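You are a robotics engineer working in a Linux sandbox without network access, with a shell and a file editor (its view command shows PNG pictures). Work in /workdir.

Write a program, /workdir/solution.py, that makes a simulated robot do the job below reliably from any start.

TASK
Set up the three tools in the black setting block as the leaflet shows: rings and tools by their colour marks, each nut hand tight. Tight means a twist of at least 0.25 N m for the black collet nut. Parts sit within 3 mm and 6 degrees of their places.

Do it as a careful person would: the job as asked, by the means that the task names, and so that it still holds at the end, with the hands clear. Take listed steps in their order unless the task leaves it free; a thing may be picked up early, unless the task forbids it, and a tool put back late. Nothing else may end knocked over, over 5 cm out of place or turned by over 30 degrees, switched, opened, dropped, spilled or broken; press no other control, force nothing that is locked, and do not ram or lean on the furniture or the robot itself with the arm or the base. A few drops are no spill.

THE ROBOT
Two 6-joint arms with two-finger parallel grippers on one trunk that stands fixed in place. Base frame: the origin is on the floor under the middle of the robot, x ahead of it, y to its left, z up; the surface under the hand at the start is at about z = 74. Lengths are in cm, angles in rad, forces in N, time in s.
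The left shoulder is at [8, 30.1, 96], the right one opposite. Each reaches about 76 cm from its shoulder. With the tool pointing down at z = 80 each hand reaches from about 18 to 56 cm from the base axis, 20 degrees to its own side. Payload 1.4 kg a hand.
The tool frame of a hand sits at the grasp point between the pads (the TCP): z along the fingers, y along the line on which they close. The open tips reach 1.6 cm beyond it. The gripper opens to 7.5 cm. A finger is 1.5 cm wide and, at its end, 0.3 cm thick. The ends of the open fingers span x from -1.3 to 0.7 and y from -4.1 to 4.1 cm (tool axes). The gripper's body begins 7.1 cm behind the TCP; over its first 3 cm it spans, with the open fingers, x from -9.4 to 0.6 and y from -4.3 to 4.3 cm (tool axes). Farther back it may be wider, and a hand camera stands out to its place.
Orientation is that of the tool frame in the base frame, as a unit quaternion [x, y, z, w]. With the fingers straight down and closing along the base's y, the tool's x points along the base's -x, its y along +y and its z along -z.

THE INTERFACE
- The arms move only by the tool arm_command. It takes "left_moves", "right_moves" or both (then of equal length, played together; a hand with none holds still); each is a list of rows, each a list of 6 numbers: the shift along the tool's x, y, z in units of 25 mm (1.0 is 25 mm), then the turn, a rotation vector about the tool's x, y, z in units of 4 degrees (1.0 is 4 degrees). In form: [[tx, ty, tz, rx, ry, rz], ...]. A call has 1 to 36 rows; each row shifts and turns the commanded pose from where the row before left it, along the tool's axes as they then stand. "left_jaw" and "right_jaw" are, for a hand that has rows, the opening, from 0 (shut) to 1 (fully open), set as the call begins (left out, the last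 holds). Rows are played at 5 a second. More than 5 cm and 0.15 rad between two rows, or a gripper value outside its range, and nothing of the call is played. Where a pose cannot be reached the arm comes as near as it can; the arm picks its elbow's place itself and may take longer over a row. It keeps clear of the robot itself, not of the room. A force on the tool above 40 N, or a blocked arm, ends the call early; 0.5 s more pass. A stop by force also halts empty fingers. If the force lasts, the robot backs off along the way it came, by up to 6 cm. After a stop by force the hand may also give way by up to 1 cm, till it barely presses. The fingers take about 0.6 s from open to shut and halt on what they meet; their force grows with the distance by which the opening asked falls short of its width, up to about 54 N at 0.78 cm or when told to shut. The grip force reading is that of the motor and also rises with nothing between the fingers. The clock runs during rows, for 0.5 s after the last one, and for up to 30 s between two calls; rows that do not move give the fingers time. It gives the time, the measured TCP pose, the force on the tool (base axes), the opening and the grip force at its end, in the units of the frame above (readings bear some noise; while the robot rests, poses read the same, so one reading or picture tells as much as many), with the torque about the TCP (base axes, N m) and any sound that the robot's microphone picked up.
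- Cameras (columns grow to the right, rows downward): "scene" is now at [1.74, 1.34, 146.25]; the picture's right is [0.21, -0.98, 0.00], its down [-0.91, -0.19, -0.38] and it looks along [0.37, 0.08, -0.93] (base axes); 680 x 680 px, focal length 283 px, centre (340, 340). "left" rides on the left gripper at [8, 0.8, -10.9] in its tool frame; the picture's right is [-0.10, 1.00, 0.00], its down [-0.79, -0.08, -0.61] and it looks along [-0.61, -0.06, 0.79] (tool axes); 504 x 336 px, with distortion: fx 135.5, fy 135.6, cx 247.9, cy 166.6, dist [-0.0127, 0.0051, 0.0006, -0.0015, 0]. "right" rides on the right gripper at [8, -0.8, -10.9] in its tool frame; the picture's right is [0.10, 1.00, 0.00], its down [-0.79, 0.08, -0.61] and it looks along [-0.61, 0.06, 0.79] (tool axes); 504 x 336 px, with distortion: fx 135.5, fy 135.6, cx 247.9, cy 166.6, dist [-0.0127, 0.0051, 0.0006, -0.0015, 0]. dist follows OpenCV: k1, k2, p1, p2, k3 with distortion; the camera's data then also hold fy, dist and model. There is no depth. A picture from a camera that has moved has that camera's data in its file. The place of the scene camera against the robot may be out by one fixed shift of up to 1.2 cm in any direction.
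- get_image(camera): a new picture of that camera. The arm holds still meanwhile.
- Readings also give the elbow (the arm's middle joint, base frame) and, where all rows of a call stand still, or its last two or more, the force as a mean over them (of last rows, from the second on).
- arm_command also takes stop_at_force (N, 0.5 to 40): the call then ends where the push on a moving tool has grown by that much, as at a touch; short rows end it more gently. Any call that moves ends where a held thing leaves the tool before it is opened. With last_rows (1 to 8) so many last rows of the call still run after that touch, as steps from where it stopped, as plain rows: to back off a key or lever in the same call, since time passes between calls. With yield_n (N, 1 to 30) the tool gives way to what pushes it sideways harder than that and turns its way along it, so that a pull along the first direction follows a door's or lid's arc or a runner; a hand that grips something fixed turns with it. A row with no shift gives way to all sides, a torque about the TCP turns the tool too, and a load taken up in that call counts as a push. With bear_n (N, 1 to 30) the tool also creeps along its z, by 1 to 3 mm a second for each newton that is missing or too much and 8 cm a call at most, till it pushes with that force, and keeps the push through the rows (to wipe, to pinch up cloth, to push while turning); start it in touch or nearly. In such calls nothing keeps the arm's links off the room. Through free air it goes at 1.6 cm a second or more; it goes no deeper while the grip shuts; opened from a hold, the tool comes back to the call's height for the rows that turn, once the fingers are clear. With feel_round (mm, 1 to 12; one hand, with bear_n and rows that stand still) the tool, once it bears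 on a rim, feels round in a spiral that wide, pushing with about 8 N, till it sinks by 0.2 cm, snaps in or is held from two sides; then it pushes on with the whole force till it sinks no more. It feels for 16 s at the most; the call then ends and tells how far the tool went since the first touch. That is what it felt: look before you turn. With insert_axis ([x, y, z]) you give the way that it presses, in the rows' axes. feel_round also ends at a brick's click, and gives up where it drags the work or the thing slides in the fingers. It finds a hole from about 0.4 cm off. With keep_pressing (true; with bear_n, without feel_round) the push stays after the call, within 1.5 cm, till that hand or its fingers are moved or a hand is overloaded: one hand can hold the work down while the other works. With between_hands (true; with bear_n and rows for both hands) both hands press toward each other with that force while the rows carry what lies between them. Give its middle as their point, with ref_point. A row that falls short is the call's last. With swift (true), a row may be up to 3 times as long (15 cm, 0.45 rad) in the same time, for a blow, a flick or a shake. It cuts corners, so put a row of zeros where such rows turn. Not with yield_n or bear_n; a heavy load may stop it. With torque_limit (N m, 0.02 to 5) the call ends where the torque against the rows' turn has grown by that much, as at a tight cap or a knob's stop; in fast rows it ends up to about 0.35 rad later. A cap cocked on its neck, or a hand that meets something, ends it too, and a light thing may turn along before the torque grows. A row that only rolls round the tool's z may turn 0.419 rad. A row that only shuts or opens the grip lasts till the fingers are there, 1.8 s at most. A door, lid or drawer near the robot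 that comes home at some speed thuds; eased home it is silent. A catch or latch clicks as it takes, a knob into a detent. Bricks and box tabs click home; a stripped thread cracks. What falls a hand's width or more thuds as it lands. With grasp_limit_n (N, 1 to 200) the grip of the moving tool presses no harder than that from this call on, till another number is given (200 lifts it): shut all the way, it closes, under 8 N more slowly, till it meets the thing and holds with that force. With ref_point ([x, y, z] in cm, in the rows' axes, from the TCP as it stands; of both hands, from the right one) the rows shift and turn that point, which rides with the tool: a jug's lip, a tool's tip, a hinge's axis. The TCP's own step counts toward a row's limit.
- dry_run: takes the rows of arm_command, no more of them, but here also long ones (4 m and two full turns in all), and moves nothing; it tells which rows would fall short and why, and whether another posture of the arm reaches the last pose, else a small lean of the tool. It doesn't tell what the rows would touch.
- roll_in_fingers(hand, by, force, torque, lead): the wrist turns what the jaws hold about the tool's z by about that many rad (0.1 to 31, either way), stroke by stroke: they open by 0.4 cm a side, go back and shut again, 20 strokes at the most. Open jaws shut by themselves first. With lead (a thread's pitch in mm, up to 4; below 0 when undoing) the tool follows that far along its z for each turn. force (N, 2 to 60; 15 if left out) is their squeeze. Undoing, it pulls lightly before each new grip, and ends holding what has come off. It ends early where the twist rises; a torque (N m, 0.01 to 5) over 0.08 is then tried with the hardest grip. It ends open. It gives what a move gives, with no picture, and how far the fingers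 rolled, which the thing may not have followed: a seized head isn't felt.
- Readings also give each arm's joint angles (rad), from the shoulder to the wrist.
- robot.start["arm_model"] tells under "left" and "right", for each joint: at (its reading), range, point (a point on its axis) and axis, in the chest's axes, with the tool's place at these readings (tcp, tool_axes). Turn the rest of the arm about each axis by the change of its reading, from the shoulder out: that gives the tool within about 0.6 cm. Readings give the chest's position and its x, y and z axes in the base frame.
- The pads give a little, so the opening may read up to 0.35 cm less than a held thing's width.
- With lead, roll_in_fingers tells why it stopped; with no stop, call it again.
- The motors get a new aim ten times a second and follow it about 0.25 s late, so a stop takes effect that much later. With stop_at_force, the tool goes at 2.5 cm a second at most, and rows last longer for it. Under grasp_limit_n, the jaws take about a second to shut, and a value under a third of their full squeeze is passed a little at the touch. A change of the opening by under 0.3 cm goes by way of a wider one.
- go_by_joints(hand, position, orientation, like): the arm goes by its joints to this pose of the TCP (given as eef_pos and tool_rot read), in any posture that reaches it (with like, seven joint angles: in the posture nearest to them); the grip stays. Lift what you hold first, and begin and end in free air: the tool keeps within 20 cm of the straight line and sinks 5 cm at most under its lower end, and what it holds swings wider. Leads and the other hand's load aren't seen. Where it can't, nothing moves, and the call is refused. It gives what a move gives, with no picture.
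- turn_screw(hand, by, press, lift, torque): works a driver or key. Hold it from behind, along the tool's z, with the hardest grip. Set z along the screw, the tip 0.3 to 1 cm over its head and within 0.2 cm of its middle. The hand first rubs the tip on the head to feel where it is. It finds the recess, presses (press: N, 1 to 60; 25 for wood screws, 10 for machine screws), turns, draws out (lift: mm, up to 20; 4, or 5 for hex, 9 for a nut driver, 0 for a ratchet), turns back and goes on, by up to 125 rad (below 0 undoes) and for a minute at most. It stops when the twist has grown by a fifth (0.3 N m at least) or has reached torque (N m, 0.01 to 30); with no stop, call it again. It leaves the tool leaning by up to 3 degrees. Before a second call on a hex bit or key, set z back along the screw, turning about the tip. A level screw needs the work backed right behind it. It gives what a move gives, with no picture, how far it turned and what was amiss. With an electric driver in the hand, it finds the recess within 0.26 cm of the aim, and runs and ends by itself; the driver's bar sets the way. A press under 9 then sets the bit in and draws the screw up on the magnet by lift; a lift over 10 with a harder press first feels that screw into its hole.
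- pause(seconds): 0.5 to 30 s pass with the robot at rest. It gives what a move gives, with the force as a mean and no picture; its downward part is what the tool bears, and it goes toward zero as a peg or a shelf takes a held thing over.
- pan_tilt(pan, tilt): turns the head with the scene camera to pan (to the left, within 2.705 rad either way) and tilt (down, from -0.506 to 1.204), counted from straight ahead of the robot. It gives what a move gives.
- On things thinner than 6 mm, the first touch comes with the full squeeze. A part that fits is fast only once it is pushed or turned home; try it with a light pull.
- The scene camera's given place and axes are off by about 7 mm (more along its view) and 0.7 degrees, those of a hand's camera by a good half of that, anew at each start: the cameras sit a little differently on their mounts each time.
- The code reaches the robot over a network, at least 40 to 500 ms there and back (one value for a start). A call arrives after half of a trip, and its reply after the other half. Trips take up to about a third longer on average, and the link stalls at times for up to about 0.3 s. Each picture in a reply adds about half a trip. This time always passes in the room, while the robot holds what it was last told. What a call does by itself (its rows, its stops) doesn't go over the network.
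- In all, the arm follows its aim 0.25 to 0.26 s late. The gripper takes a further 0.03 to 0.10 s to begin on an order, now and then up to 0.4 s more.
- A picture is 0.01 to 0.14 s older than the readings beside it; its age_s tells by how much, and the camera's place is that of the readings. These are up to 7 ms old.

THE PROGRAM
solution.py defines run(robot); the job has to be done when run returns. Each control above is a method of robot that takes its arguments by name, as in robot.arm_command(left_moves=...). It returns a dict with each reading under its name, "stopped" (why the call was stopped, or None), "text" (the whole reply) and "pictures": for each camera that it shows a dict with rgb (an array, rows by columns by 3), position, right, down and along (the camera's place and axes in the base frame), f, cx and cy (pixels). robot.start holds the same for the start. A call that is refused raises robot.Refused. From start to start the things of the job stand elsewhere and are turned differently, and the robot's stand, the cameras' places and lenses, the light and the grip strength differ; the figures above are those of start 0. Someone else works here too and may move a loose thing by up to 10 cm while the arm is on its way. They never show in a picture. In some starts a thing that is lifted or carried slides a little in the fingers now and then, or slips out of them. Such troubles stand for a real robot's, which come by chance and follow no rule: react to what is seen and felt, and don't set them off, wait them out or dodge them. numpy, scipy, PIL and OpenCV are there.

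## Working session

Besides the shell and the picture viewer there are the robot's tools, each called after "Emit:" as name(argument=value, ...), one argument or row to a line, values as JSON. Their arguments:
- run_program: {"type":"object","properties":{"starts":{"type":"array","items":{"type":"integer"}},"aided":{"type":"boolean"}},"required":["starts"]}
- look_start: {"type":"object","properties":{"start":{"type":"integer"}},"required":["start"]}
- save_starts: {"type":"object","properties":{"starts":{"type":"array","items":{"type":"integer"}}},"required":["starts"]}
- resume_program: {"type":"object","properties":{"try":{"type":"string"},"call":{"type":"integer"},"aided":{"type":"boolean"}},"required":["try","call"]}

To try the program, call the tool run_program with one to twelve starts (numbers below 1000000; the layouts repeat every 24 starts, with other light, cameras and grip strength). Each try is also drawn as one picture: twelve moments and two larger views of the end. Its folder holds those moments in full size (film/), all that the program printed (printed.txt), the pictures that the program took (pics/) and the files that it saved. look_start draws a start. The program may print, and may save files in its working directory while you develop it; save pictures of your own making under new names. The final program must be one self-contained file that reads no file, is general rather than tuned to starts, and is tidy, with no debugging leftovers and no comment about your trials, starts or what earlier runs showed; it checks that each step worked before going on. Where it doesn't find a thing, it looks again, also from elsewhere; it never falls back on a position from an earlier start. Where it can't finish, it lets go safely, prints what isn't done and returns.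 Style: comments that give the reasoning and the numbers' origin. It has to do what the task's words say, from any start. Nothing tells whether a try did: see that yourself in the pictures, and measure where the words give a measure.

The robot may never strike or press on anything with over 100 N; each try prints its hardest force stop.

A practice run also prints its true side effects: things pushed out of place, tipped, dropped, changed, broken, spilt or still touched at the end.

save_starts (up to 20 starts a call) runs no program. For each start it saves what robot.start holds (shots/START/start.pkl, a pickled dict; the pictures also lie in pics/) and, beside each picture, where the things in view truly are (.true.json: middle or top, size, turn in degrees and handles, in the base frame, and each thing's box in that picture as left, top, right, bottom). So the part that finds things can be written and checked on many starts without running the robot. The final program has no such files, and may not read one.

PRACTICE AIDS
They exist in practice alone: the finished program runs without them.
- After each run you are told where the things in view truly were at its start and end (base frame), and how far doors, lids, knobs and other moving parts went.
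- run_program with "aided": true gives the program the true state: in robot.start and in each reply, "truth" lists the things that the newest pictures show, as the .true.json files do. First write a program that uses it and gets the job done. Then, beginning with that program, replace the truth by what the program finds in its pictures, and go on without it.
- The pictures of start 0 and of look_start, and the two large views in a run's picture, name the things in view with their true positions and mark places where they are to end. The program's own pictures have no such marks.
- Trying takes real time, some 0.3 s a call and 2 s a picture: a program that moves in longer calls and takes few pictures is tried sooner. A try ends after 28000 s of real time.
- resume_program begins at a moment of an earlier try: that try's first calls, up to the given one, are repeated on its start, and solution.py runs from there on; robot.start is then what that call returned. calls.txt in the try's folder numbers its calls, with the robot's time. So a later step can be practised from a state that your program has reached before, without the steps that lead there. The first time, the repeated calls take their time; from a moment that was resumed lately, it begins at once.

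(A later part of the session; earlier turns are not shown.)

```bash
cd /workdir; ls; ls src; wc -l src/*.py
```

```text
ba.py
crop.py
fing.py
kin.py
lib.py
mk.sh
mont.py
pics
runs
shots
solution.py
src
start0
t.py
t10.py
t11.py
t12.py
t2.py
t3.py
t4.py
t5.py
t6.py
t7.py
t8.py
t9.py
tmp
util.py
a_kin.py
b_see.py
c_arm.py
d_parts.py
dev_log.py
dev_x.py
e_rig.py
exp1.py
exp2.py
exp3.py
exp4.py
exp5.py
exp6.py
exp7.py
exp8.py
exp9.py
  109 src/a_kin.py
  224 src/b_see.py
  146 src/c_arm.py
  261 src/d_parts.py
   18 src/dev_log.py
   69 src/dev_x.py
  118 src/e_rig.py
   30 src/exp1.py
   21 src/exp2.py
   25 src/exp3.py
   24 src/exp4.py
   20 src/exp5.py
   31 src/exp6.py
   20 src/exp7.py
   28 src/exp8.py
   21 src/exp9.py
 1165 total
```

```bash
cd /workdir; cat src/a_kin.py src/b_see.py
```

```text
import numpy as np
import cv2
from scipy.spatial.transform import Rotation

HANDS = ("left", "right")
SIDE = {"left": 1.0, "right": -1.0}
EX, EY, EZ = np.eye(3)
TABLE = 74.0


def rot(v):
    """Rotation matrix of a rotation vector (rad)."""
    return cv2.Rodrigues(np.asarray(v, float))[0]


def rotvec(R):
    return Rotation.from_matrix(R).as_rotvec()


def pose(R, p):
    T = np.eye(4)
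    T[:3, :3], T[:3, 3] = R, p
    return T


def inv(T):
    return pose(T[:3, :3].T, -T[:3, :3].T @ T[:3, 3])


def apply(T, P):
    return np.asarray(P, float) @ T[:3, :3].T + T[:3, 3]


def shifted(T, by):
    return pose(T[:3, :3], T[:3, 3] + by)


def wrap(a, period=2 * np.pi):
    return (a + period / 2) % period - period / 2


def rz(a):
    c, s = np.cos(a), np.sin(a)
    return np.array([[c, -s, 0], [s, c, 0], [0, 0, 1.0]])


def ry(a):
    c, s = np.cos(a), np.sin(a)
    return np.array([[c, 0, s], [0, 1.0, 0], [-s, 0, c]])


def rx(a):
    c, s = np.cos(a), np.sin(a)
    return np.array([[1.0, 0, 0], [0, c, -s], [0, s, c]])


def attitude(yaw, lean):
    """Tool axes with the closing line level, leaning out by `lean` toward the heading `yaw`."""
    return rz(yaw) @ ry(np.pi - lean)


UPPER, FORE, FORE_RISE = 26.4, np.hypot(24.5, 6.0), np.arctan2(6.0, 24.5)
WRIST, HAND, CRANK = 7.4, 16.63, 4.4
Q_LOW = np.array([-2.583, -1.536, 0.035, -1.536, 0.035, -2.059])
Q_HIGH = np.array([3.019, 2.059, 3.054, 1.536, 3.107, 2.059])


def chain(hand, q):
    """Points and axes of the six joints, and the tool's pose."""
    s = SIDE[hand]
    R1 = rz(-s * q[0])
    p1 = np.array([6.0, 30.0 * s, 96.0])
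    p2 = p1 + 2.0 * R1[:, 0]
    p3 = p2 + UPPER * (R1 @ ry(q[1]))[:, 2]
    p4 = p3 + FORE * (R1 @ ry(q[1] + q[2] - np.pi / 2 - FORE_RISE))[:, 0]
    R4 = R1 @ ry(q[1] + q[2] + q[3] - np.pi / 2)
    p5 = p4 + WRIST * R4[:, 0]
    R5 = R4 @ rz(s * (q[4] - np.pi / 2))
    R = R5 @ rx(-s * q[5]) @ ry(np.pi / 2)
    tcp = p5 + HAND * R[:, 2] + CRANK * R[:, 0]
    points = np.array([p1, p2, p3, p4, p5, p5])
    axes = np.array([-s * EZ, R1[:, 1], R1[:, 1], R1[:, 1], s * R4[:, 2], -s * R5[:, 0]])
    return points, axes, pose(R, tcp)


def forward(hand, q):
    return chain(hand, q)[2]


def inverse(hand, T):
    """Joint angles for a tool pose (elbow up), or None beyond the arm's length."""
    s = SIDE[hand]
    R = T[:3, :3]
    w = T[:3, 3] - HAND * R[:, 2] - CRANK * R[:, 0] - [6.0, 30.0 * s, 96.0]
    heading = np.arctan2(w[1], w[0])
    L = rz(-heading) @ R
    swing = np.arcsin(np.clip(L[1, 2], -1, 1))
    pitch = np.arctan2(-L[2, 2], L[0, 2])
    r = np.hypot(w[0], w[1]) - 2.0 - WRIST * np.cos(pitch)
    h = w[2] + WRIST * np.sin(pitch)
    c = (r * r + h * h - UPPER ** 2 - FORE ** 2) / (2 * UPPER * FORE)
    if abs(c) > 1:
        return None
    bend = np.arccos(c)
    q1 = np.arctan2(r, h) - np.arctan2(FORE * np.sin(bend), UPPER + FORE * c)
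    q2 = bend + FORE_RISE
    X = (ry(pitch) @ rz(swing)).T @ L @ ry(-np.pi / 2)
    return np.array([-s * heading, q1, q2, wrap(pitch + np.pi / 2 - q1 - q2),
                     np.pi / 2 + s * swing, -s * np.arctan2(X[2, 1], X[1, 1])])


# ---------------------------------------------------------------------------------------------
# Pictures, and fitting outlines to their edges

WOOD = np.array([1.24, 1.0, 0.74], np.float32)   # every picture is balanced to give the bench this colour
DARK, BRIGHT = (-1, -1, -1), (1, 1, 1)


def sample(image, uv):
    """The image's channels at these pixels."""
    flat = np.clip(uv, -9.0, 999.0).astype(np.float32).reshape(-1, 2)
    n, width = len(flat), 1000                                          # remap takes maps of limited size only
    grid = np.concatenate([flat, np.zeros((width - n % width, 2), np.float32)]).reshape(-1, width, 2)
    out = cv2.remap(image, grid, None, cv2.INTER_LINEAR, borderMode=cv2.BORDER_REPLICATE)
    return out.reshape(-1, image.shape[2])[:n].reshape(uv.shape[:-1] + image.shape[2:])


class Shot:
    """One picture with its camera. `C` is the camera's pose (axes: right, down, along)."""

    def __init__(self, picture):
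        self.C = pose(np.array([picture[k] for k in ("right", "down", "along")]).T, picture["position"])
        self.focal = np.array([picture["f"], picture.get("fy", picture["f"])])
        self.centre = np.array([picture["cx"], picture["cy"]]) - 0.5    # pixel middles lie at whole numbers
        self.dist = picture.get("dist")
        self.image = cv2.GaussianBlur(np.asarray(picture["rgb"], np.float32), (0, 0), 0.6)
        self.clear = np.ones(self.image.shape[:2], bool)                # False where the robot hides the room
        self.softened, self.materials = {}, None

    def balance(self):
        """Take out the camera's brightness and colour cast, by the wood that fills most of the bench."""
        x, y = np.meshgrid(np.arange(28.0, 76.0, 1.5), np.arange(-60.0, 60.0, 1.5))
        P = np.c_[x.ravel(), y.ravel(), np.full(x.size, TABLE)]
        rgb = self.sample(self.project(P[self.sees(P)])) if self.sees(P).any() else np.zeros((0, 3))
        wood = rgb[(rgb[:, 0] > 1.25 * rgb[:, 2]) & (rgb[:, 0] < 2.6 * rgb[:, 2]) & (rgb[:, 1] > 25)]
        level = np.median(wood, axis=0) if len(wood) > 30 else self.image.mean() * WOOD
        self.image *= (WOOD / level).astype(np.float32)

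    def project(self, P, C=None):
        C = self.C if C is None else C
        X = (np.asarray(P, float) - C[:3, 3]) @ C[:3, :3]
        z = np.maximum(X[..., 2], 1e-2)
        x, y = X[..., 0] / z, X[..., 1] / z
        if self.dist is not None:
            k1, k2, p1, p2 = self.dist[:4]
            r2 = np.minimum(x * x + y * y, 6.0)
            g = 1 + k1 * r2 + k2 * r2 * r2
            x, y = (x * g + 2 * p1 * x * y + p2 * (r2 + 2 * np.minimum(x * x, 6.0)),
                    y * g + 2 * p2 * x * y + p1 * (r2 + 2 * np.minimum(y * y, 6.0)))
        return np.stack([x, y], axis=-1) * self.focal + self.centre

    def open_at(self, uv, margin=3):
        h, w = self.clear.shape
        u, v = uv[..., 0], uv[..., 1]
        inside = (u > margin) & (u < w - 1 - margin) & (v > margin) & (v < h - 1 - margin)
        return inside & self.clear[np.clip(v, 0, h - 1).astype(int), np.clip(u, 0, w - 1).astype(int)]

    def sees(self, P, C=None):
        C = self.C if C is None else C
        return self.open_at(self.project(P, C)) & ((P - C[:3, 3]) @ C[:3, 2] > 1.0)

    def sample(self, uv, blur=0):
        if blur and blur not in self.softened:
            self.softened[blur] = cv2.GaussianBlur(self.image, (0, 0), blur)
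        return sample(self.softened[blur] if blur else self.image, uv)


class Outline:
    """Points on the edges of a model, each with the edge's direction, the way out of the thing, and
    the colour by which the thing differs from what lies beyond (zero: either way round)."""

    def __init__(self):
        self.P, self.along, self.out, self.step = (np.zeros((0, 3)) for _ in range(4))

    def add(self, P, along, out, step):
        step = np.asarray(step, float)
        step = step / np.maximum(np.linalg.norm(step, axis=-1, keepdims=True), 1e-9)
        for name, value in zip(("P", "along", "out", "step"), (P, along, out, step)):
            setattr(self, name, np.vstack([getattr(self, name), np.broadcast_to(value, np.shape(P))]))

    def line(self, a, b, n, out, step):
        a, b = np.array(a, float), np.array(b, float)
        share = 0.07 + 0.86 * (np.arange(n) + 0.5) / n                  # corners are blurred: keep off them
        self.add(a + np.outer(share, b - a), (b - a) / np.linalg.norm(b - a), out, step)

    def keep(self, mask):
        self.P, self.along, self.out, self.step = self.P[mask], self.along[mask], self.out[mask], self.step[mask]
        return self

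    def placed(self, T):
        other = Outline()
        other.add(apply(T, self.P), self.along @ T[:3, :3].T, self.out @ T[:3, :3].T, self.step)
        return other

    def drawn(self, shot, C=None):
        """Pixel, outward normal and visibility of each point."""
        uv = shot.project(self.P, C)
        t = shot.project(self.P + 0.05 * self.along, C) - uv
        normal = t[:, ::-1] * [-1, 1] / (np.linalg.norm(t, axis=1, keepdims=True) + 1e-9)
        outward = ((shot.project(self.P + 0.05 * self.out, C) - uv) * normal).sum(axis=1)
        return uv, normal * np.where(outward < 0, -1, 1)[:, None], shot.sees(self.P, C)

    def contrast(self, difference):
        """How well colour differences across the edges (points on the first axis) agree with the model."""
        step = self.step.reshape((len(self.P),) + (1,) * (difference.ndim - 2) + (3,))
        return np.where(step.any(axis=-1), (difference * step).sum(axis=-1), np.linalg.norm(difference, axis=-1))

    def match(self, shot, C, reach):
        """The strongest fitting edge within `reach` px across each point: indices, pixels, normals."""
        uv, normal, ok = self.drawn(shot, C)
        offsets = np.arange(-reach - 1, reach + 1.01, 0.5)
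        across = uv[:, None] + offsets[:, None] * normal[:, None]
        side = 0.8 * (normal[:, ::-1] * [-1, 1])[:, None]
        profile = (shot.sample(across - side) + shot.sample(across) + shot.sample(across + side)) / 3
        g, offsets = self.contrast(profile[:, :-2] - profile[:, 2:]), offsets[1:-1]
        best = np.argmax((g * (1 - 0.3 * (offsets / reach) ** 2))[:, 1:-1], axis=1) + 1
        a, b, c = (g[np.arange(len(g)), best + k] for k in (-1, 0, 1))
        shift = offsets[best] + 0.25 * (a - c) / np.minimum(a - 2 * b + c, -1e-6)
        ok &= (b > 0.03) & (b >= a) & (b >= c)                          # 0.03 is about twice the grain
        return np.nonzero(ok)[0], (uv + shift[:, None] * normal)[ok], normal[ok]


def robust_fit(residuals, x, mean, information, scale, sigma=0.7, rounds=3):
    """Gauss-Newton on pixel residuals with Cauchy weights and a Gaussian prior. Neighbouring edge points
    err together, so `sigma` is set well above the 0.25 px by which they scatter."""
    for _ in range(rounds):
        r = residuals(x)
        J = np.array([(residuals(x + 1e-4 * e) - r) / 1e-4 for e in np.eye(len(x))]).T
        weight = 1 / (1 + (r / scale) ** 2) / sigma ** 2
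        H = J.T @ (J * weight[:, None]) + information
        x = x - np.linalg.solve(H, J.T @ (weight * r) + information @ (x - mean))
    return x, np.linalg.inv(H), residuals(x)


def nudged(C, x):
    """The pose turned about its own origin by x[:3] and shifted by x[3:], both in the outer frame."""
    return pose(rot(x[:3]) @ C[:3, :3], C[:3, 3] + x[3:])


def fit_camera(shot, outline, C0, covariance):
    """Fit a camera's pose to an outline, from the belief C0 with that covariance.
    Returns the nudge, its covariance, and the share of the visible points that lie on an edge."""
    information = np.linalg.inv(covariance)
    uv, normal, visible = outline.drawn(shot, C0)
    if visible.sum() < 12:
        return np.zeros(6), covariance, 0.0

    def refine(x, reaches):
        for reach in reaches:
            index, found, n = outline.match(shot, nudged(C0, x), reach)
            x, cov, r = robust_fit(
                lambda v: ((shot.project(outline.P[index], nudged(C0, v)) - found) * n).sum(axis=1),
                x, np.zeros(6), information, reach / 4)
        return x, cov, (np.abs(r) < 0.8).sum() / max(shot.sees(outline.P, nudged(C0, x)).sum(), 12)

    draws = np.random.default_rng(0).standard_normal((1500, 6)) @ np.linalg.cholesky(covariance).T
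    spread = np.mean([np.median(np.abs(shot.project(outline.P[visible], nudged(C0, x)) - uv[visible]))
                      for x in draws[:10]])
    if spread < 1.0:
        return refine(np.zeros(6), (4, 2, 2))
    # Too unsure for a local search: score poses drawn from the belief on a blurred picture first.
    scores = []
    for x in draws:
        p = shot.project(outline.P, nudged(C0, x))
        g = outline.contrast(shot.sample(p - 2.5 * normal, 2.0) - shot.sample(p + 2.5 * normal, 2.0))
        scores.append(np.clip(g, -0.2, 0.2)[shot.open_at(p)].sum())
    starts = [np.zeros(6)] + list(draws[np.argsort(scores)[-5:]])
    return max((refine(x, (7, 4, 3, 2, 2)) for x in starts), key=lambda fit: fit[2])


# The setting block and the bench round it, measured in hand-camera pictures. Origin: on the bench
# under the middle bore. The block is bolted down with its length along y, the red place on the left.
COLOURS = ("red", "yellow", "green")
BORE_Y = {"red": 10.0, "yellow": 0.0, "green": -10.0}
BLOCK_TOP = 4.0
PAINT = {"red": (0.85, 0.35, 0.35), "yellow": (0.75, 0.65, 0.1), "green": (0.3, 0.85, 0.4)}


def ring_of(n):
    angle = np.linspace(0, 2 * np.pi, n, endpoint=False)
    return np.c_[np.cos(angle), np.sin(angle), np.zeros(n)]


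def bench_outline(origin, eye, empty=COLOURS):
    """The fixed edges that a camera at `eye` can see; `empty` names the bores that hold nothing."""
    x, y, z = eye - origin
    o = Outline()
    for colour, m in BORE_Y.items():
        if x < -6.0:
            for s in (1, -1):
                o.line((-4.13, m + 2.57 * s, 1.2), (-4.13, m + 2.57 * s, 3.66), 4, s * EY, PAINT[colour])
            for h, s in ((1.2, -1), (3.66, 1)):
                o.line((-4.13, m - 2.57, h), (-4.13, m + 2.57, h), 7, s * EZ, PAINT[colour])
        if colour in empty:
            u = ring_of(20)
            u = u[np.abs(u[:, 0]) < 0.75]                               # the rest lies behind the lugs
            o.add(2.37 * u + (0, m, BLOCK_TOP), np.cross(EZ, u), u, DARK)
    if x < 3.9:
        for a, b in ((-14, -12), (-7.5, -2.5), (2.5, 7.5), (12, 14)):
            o.line((3.91, a, 4.04), (3.91, b, 4.04), 4, EX + EZ, DARK)
    if x < -4.8:
        o.line((-4.81, -16.4, 0), (-4.81, 16.4, 0), 30, -EX - EZ, DARK)
    for s in (1, -1):
        if y * s > 16.4:
            o.line((-4.8, 16.41 * s, 0), (4.8, 16.41 * s, 0), 8, s * EY, DARK)
        if 14.5 - y * s > 0.9 * (z - BLOCK_TOP):
            o.line((-0.8, 14.48 * s, 4.04), (3.9, 14.48 * s, 4.04), 6, s * EY + EZ, DARK)
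        for tape in (40.89, -40.99):                                    # the yellow tapes, 1.9 cm wide
            o.line((-22, tape + 0.96 * s, 0), (30, tape + 0.96 * s, 0), 24, s * EY, (0.1, 0.25, -1))
    if x > -23.5:
        o.line((-24.54, -70, 0), (-24.54, 70, 0), 50, -EX, (1, 0.5, -0.3))   # the bench's front edge
    return o.placed(pose(np.eye(3), origin))


def find_block(shot):
    """Where the block's origin lies, by sliding the bench's outline over the scene picture."""
    outline = bench_outline(np.array([55.0, 0.0, TABLE]), shot.C[:3, 3])
    _, normal, _ = outline.drawn(shot)
    shifts = np.array([(x, y, 0) for x in np.arange(-20, 20, 0.6) for y in np.arange(-40, 40, 0.6)])
    uv = shot.project(outline.P[:, None] + shifts)
    across = 2.0 * normal[:, None]
    g = outline.contrast(shot.sample(uv - across, 1.5) - shot.sample(uv + across, 1.5))
    return shifts[np.argmax(np.clip(g, -0.2, 0.2).sum(axis=0))] + (55.0, 0.0, TABLE)
```

```bash
cd /workdir; cat src/c_arm.py src/e_rig.py
```

```text
# ---------------------------------------------------------------------------------------------
# The hands

OPEN = 7.5
# Edges of the left hand as its camera sees them (the right hand is the mirror image), triangulated at
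# several openings: which finger (0: the motor behind them), two ends, the way out along y, points.
# A finger's y counts outward from its pad.
HAND_EDGES = ((-1, (0.58, 0.28, 1.20), (0.56, 0.60, -0.51), 1, 6), (-1, (0.59, 0.63, -1.07), (0.59, 2.17, -4.73), 1, 14),
              (1, (0.56, 0.31, 1.22), (0.57, 0.61, -0.48), 1, 6), (1, (0.57, 0.67, -1.06), (0.57, 1.83, -3.84), 1, 10),
              (-1, (-1.18, 0.0, 0.84), (-3.73, 0.12, -2.12), -1, 14), (1, (-1.15, 0.0, 0.84), (-3.64, 0.14, -2.02), -1, 14),
              (0, (-3.70, 2.65, -10.06), (-3.76, 2.72, -13.51), 1, 8), (0, (-3.76, -2.75, -10.09), (-3.73, -2.75, -13.52), -1, 8))
# A finger's sections from the tip back: z, how far it reaches along -x, its thickness. Its front is at x = 0.6.
FINGER = ((1.6, 0.9, 0.3), (0.4, 1.55, 0.45), (-0.8, 2.6, 0.7), (-2.0, 3.65, 1.1), (-3.3, 4.8, 1.65),
          (-4.6, 9.4, 2.2), (-6.0, 9.4, 2.9))


def hand_outline(hand, opening):
    outline = Outline()
    for finger, a, b, out, n in HAND_EDGES:
        mirror, slide = np.array([1, (finger or 1) * SIDE[hand], 1]), abs(finger) * opening / 2 * EY
        outline.line((a + slide) * mirror, (b + slide) * mirror, n, out * EY * mirror, DARK)
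    return outline


def hand_pieces(opening):
    """Corners of the convex pieces of a hand that its own camera sees, in tool axes."""
    pieces = [np.array([(x, s * (opening / 2 + y), z) for z, back, thick in FINGER[k:k + 2]
                        for x in (0.6, -back) for y in (0, thick)])
              for s in (1, -1) for k in range(len(FINGER) - 1)]
    for (x0, x1), half, (z0, z1) in (((-1.0, 0.6), 4.0, (-7.1, -5.8)), ((-9.4, 0.0), 4.4, (-8.5, -7.0)),
                                     ((-7.0, -2.5), 2.8, (-15.5, -8.5))):
        pieces.append(np.array([(x, y, z) for x in (x0, x1) for y in (-half, half) for z in (z0, z1)]))
    return pieces


# ---------------------------------------------------------------------------------------------
# What an arm's readings truly mean

# Unknowns of one arm and their spread: six joint offsets, the backlash of six joints, and a turn and
# shift each of the shoulder and of the tool. The shoulder's shift takes up the scene camera's error too.
ARM_SPREAD = np.r_[[0.035] * 6, [0.002] * 6, [0.02] * 3, [1.5] * 3, [0.01] * 3, [0.2] * 3]
# What these leave unexplained is about 0.2 degrees and 0.7 mm at the tool, and changes with the posture.
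LOCAL_SPREAD = np.r_[[0.0035] * 3, [0.07] * 3]
# Friction lets each joint rest this far behind its command (rad), measured by stepping to and fro.
PLAY = np.radians([0.25, 0.75, 0.7, 0.5, 0.45, 0.4])
STIFFNESS = np.array([80.0, 80.0, 80.0, 10.0, 10.0, 10.0])             # N m per rad, from the sag under a chuck


def lever(point):
    """Carries a small turn and shift (see `nudged`) to a place that lies `point` away."""
    A = np.eye(6)
    A[3:, :3] = np.cross(np.eye(3), point).T
    return A


def difference(A, B):
    """The nudge that takes pose B to pose A."""
    return np.r_[rotvec(A[:3, :3] @ B[:3, :3].T), A[:3, 3] - B[:3, 3]]


def reading(reply, hand):
    return pose(Rotation.from_quat(reply[hand + "_tool_rot"]).as_matrix(), reply[hand + "_eef_pos"])


class Arm:
    def __init__(self, hand, start):
        self.hand = hand
        self.shoulder = pose(np.eye(3), (6.0, 30.0 * SIDE[hand], 96.0))
        self.aim = reading(start, hand)
        self.mount = inv(self.aim) @ Shot(start["pictures"][hand]).C
        self.theta, self.covariance = np.zeros(24), np.diag(ARM_SPREAD ** 2)
        self.sightings = []
        self.way = np.zeros(6)                # -1 to 1: the way each joint last moved
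        self.bias, self.play = np.zeros(6), PLAY.copy()
        self.force, self.exerted = np.zeros(3), np.zeros(3)             # asked of the hand, and so far ramped up
        self.held = None
        self.read(start)
        self.wanted, self.local, self.local_q = self.q, np.zeros(6), self.q

    def read(self, reply):
        self.q = np.delete(reply[self.hand + "_joint angles"], 2)       # the third reading is always zero
        self.opening = reply[self.hand + "_opening"]

    def feel_friction(self, before):
        """After a move in free air, put what each joint fell short down to its sag and its play."""
        short = (self.wanted - self.q) * (np.abs(self.way) > 0.99)
        self.bias += 0.75 * short
        self.play = np.clip(self.play + 0.15 * short * self.way, 0.4 * PLAY, 2 * PLAY)
        self.wanted = self.q

    def ends(self, theta):
        base = self.shoulder @ pose(rot(theta[12:15]), theta[15:18]) @ inv(self.shoulder)
        return base, pose(rot(theta[18:21]), theta[21:24])

    def model(self, q, way, theta):
        """The tool's true pose by the model, and how it changes with the unknowns."""
        points, axes, T = chain(self.hand, q + theta[:6] + theta[6:12] * way)
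        base, tool = self.ends(theta)
        T, points, axes = base @ T @ tool, apply(base, points), axes @ base[:3, :3].T
        joints = np.hstack([axes, np.cross(axes, T[:3, 3] - points)]).T
        return T, np.hstack([joints, joints * way, lever(T[:3, 3] - points[0]), np.kron(np.eye(2), T[:3, :3])])

    def local_at(self, q):
        """The last picture's leftover error holds for postures within about 0.4 rad of its own."""
        return self.local * np.exp(-np.sum((q - self.local_q) ** 2) / 0.4 ** 2)

    def true(self, q=None):
        q = self.q if q is None else q
        return nudged(self.model(q, self.way, self.theta)[0], self.local_at(q))

    def joints(self, T, way=0.0):
        """The readings at which the tool truly stands at T, or None beyond the arm's length."""
        base, tool = self.ends(self.theta)
        offsets = self.theta[:6] + self.theta[6:12] * way
        q = inverse(self.hand, inv(base) @ T @ inv(tool))
        if q is not None:
            q = inverse(self.hand, inv(base) @ nudged(T, -self.local_at(q - offsets)) @ inv(tool))
        return None if q is None else q - offsets

    def camera(self):
        """The belief about the camera's pose, and its covariance."""
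        J, T = self.model(self.q, self.way, self.theta)[1], self.true()
        A = lever(T[:3, :3] @ self.mount[:3, 3])
        return T @ self.mount, A @ (J @ self.covariance @ J.T + np.diag((1.5 * LOCAL_SPREAD) ** 2)) @ A.T

    def learn(self, C, covariance):
        """Take in a measured camera pose, and fit the unknowns anew to all that has been measured."""
        T = C @ inv(self.mount)
        A = lever(T[:3, 3] - C[:3, 3])
        local = np.diag(LOCAL_SPREAD ** 2)
        self.sightings = self.sightings[:8] + self.sightings[8:][-50:]  # the first ones span the whole bench
        self.sightings.append((self.q, self.way.copy(), T, np.linalg.inv(A @ covariance @ A.T + local)))
        for _ in range(2):
            H, g = np.diag(ARM_SPREAD ** -2.0), -self.theta / ARM_SPREAD ** 2
            for k, (q, way, seen, information) in enumerate(self.sightings):
                predicted, J = self.model(q, way, self.theta)
                r = difference(seen, predicted)
                weight = 1 / (1 + r @ information @ r / 30) if len(self.sightings) > 8 else 1.0
                H += weight * J.T @ information @ J
                g += weight * J.T @ information @ r
            self.covariance = np.linalg.inv(H)
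            self.theta = self.theta + self.covariance @ g
        left_over = difference(T, self.model(self.q, self.way, self.theta)[0])
        self.local, self.local_q = local @ self.sightings[-1][3] @ left_over, self.q


# ---------------------------------------------------------------------------------------------
# Moving and looking

class Trouble(Exception):
    """A step could not be done as planned."""


def between(A, B, step=3.0, turn=0.085):
    """Poses on the straight way from A (left out) to B. The default steps leave room, within a row's
    limits of 5 cm and 0.15 rad, for the jump that takes up the joints' play."""
    d = difference(B, A)
    n = int(max(np.linalg.norm(d[3:]) / step, np.linalg.norm(d[:3]) / turn)) + 1
    return [nudged(A, d * k / n) for k in range(1, n + 1)]


def in_range(q, margin=0.0):
    return q is not None and (q > Q_LOW + margin).all() and (q < Q_HIGH - margin).all()


def hide(shot, pieces):
    """Mask convex pieces that stand between the camera and the room."""
    mask = np.zeros(shot.clear.shape, np.uint8)
    for P in pieces:
        cv2.fillConvexPoly(mask, cv2.convexHull(np.clip(shot.project(P), -2000, 2000).astype(np.int32)), 1)
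    shot.clear &= cv2.dilate(mask, np.ones((5, 5))) == 0


class Rig:
    def __init__(self, robot):
        self.robot = robot
        self.arms = {hand: Arm(hand, robot.start) for hand in HANDS}
        self.reply = robot.start

    def commands(self, arm, route):
        """Commanded poses for a route of wanted readings. Each joint is led by its play, its sag, and
        the stretch of its spring that gives the force asked of the hand."""
        poses, last = [], arm.wanted
        for q in route:
            arm.way = np.clip(arm.way + (q - last) / 0.0015, -1, 1)
            arm.exerted += np.clip(arm.force - arm.exerted, -2.0, 2.0)  # 2 N a row keeps it gentle
            points, axes, T = chain(arm.hand, q)
            stretch = np.cross(axes, T[:3, 3] - points) @ arm.exerted / 100 / STIFFNESS
            target = forward(arm.hand, np.clip(q + arm.bias + arm.play * arm.way + stretch, Q_LOW, Q_HIGH))
            poses += between(poses[-1] if poses else arm.aim, target, 4.8, 0.145)
            last = q
        arm.wanted = last
        return poses

    def play(self, routes, jaw=None, free=True, **options):
        """Play routes of joint readings, keyed by arm. In free air the joints' friction is learnt anew."""
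        before = {arm: arm.q for arm in routes}
        paths = {arm: self.commands(arm, route) for arm, route in routes.items()}
        length = max(map(len, paths.values()))
        for first in range(0, length, 36):
            for arm, path in paths.items():
                rows = []
                for k in range(first, min(first + 36, length)):
                    step, arm.aim = inv(arm.aim) @ path[min(k, len(path) - 1)], path[min(k, len(path) - 1)]
                    rows.append([*(step[:3, 3] / 2.5).tolist(), *(np.degrees(rotvec(step[:3, :3])) / 4).tolist()])
                options[arm.hand + "_moves"] = rows
                if jaw is not None:
                    options[arm.hand + "_jaw"] = float(np.clip(jaw / OPEN, 0, 1))
            self.reply = self.robot.arm_command(**options)
            for arm in self.arms.values():
                arm.read(self.reply)
            if self.reply["stopped"]:                                   # the command is now the measured pose
                for arm in routes:
                    arm.aim, arm.wanted, arm.exerted = reading(self.reply, arm.hand), arm.q, np.zeros(3)
                break
        if free and not self.reply["stopped"]:
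            for arm in routes:
                arm.feel_friction(before[arm])
        return self.reply

    def route(self, arm, poses):
        """The readings for a list of true poses."""
        route, way, last = [], arm.way, arm.wanted
        for T in poses:
            q = arm.joints(T, way)
            if not in_range(q):
                raise Trouble("a pose lies beyond the %s arm's reach" % arm.hand)
            way = np.clip(way + (q - last) / 0.0015, -1, 1)
            last = arm.joints(T, way)
            route.append(last)
        return route

    def go(self, arm, *goals, step=3.0, **options):
        """Straight on through the goals (true poses), slowing down at the last."""
        poses = [arm.true(arm.wanted)]
        for T in goals:
            poses += between(poses[-1], T, step)
        d = difference(poses[-2], poses[-1])
        poses[-1:] = [nudged(poses[-1], d * share) for share in (0.35, 0.08, 0.0)]
        return self.play({arm: self.route(arm, poses[1:])}, **options)

    def settle(self, arm, T, tolerance=0.07):
        for _ in range(3):
            d = difference(T, arm.true())
            if np.linalg.norm(d[3:]) < tolerance and np.linalg.norm(d[:3]) < 0.01:
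                break
            self.play({arm: self.route(arm, [T, T])})

    def look(self, arm):
        """A picture by this hand's camera, with the camera's pose fitted to the bench."""
        shot = Shot(self.robot.get_image(camera=arm.hand)["pictures"][arm.hand])
        shot.C, prior = arm.camera()
        hide(shot, [apply(arm.true(), P) for P in hand_pieces(arm.opening)])
        shot.balance()
        x, covariance, share = fit_camera(shot, bench_outline(self.origin, shot.C[:3, 3], self.empty), shot.C, prior)
        if share > 0.35:
            # The arm's own belief went into the fit; take it out again, or it would count twice.
            wide = np.linalg.inv(np.linalg.inv(covariance) - 0.96 * np.linalg.inv(prior))
            arm.learn(nudged(shot.C, wide @ np.linalg.solve(covariance, x)), wide)
            shot.C = arm.camera()[0]
        shot.share = share
        return shot
```

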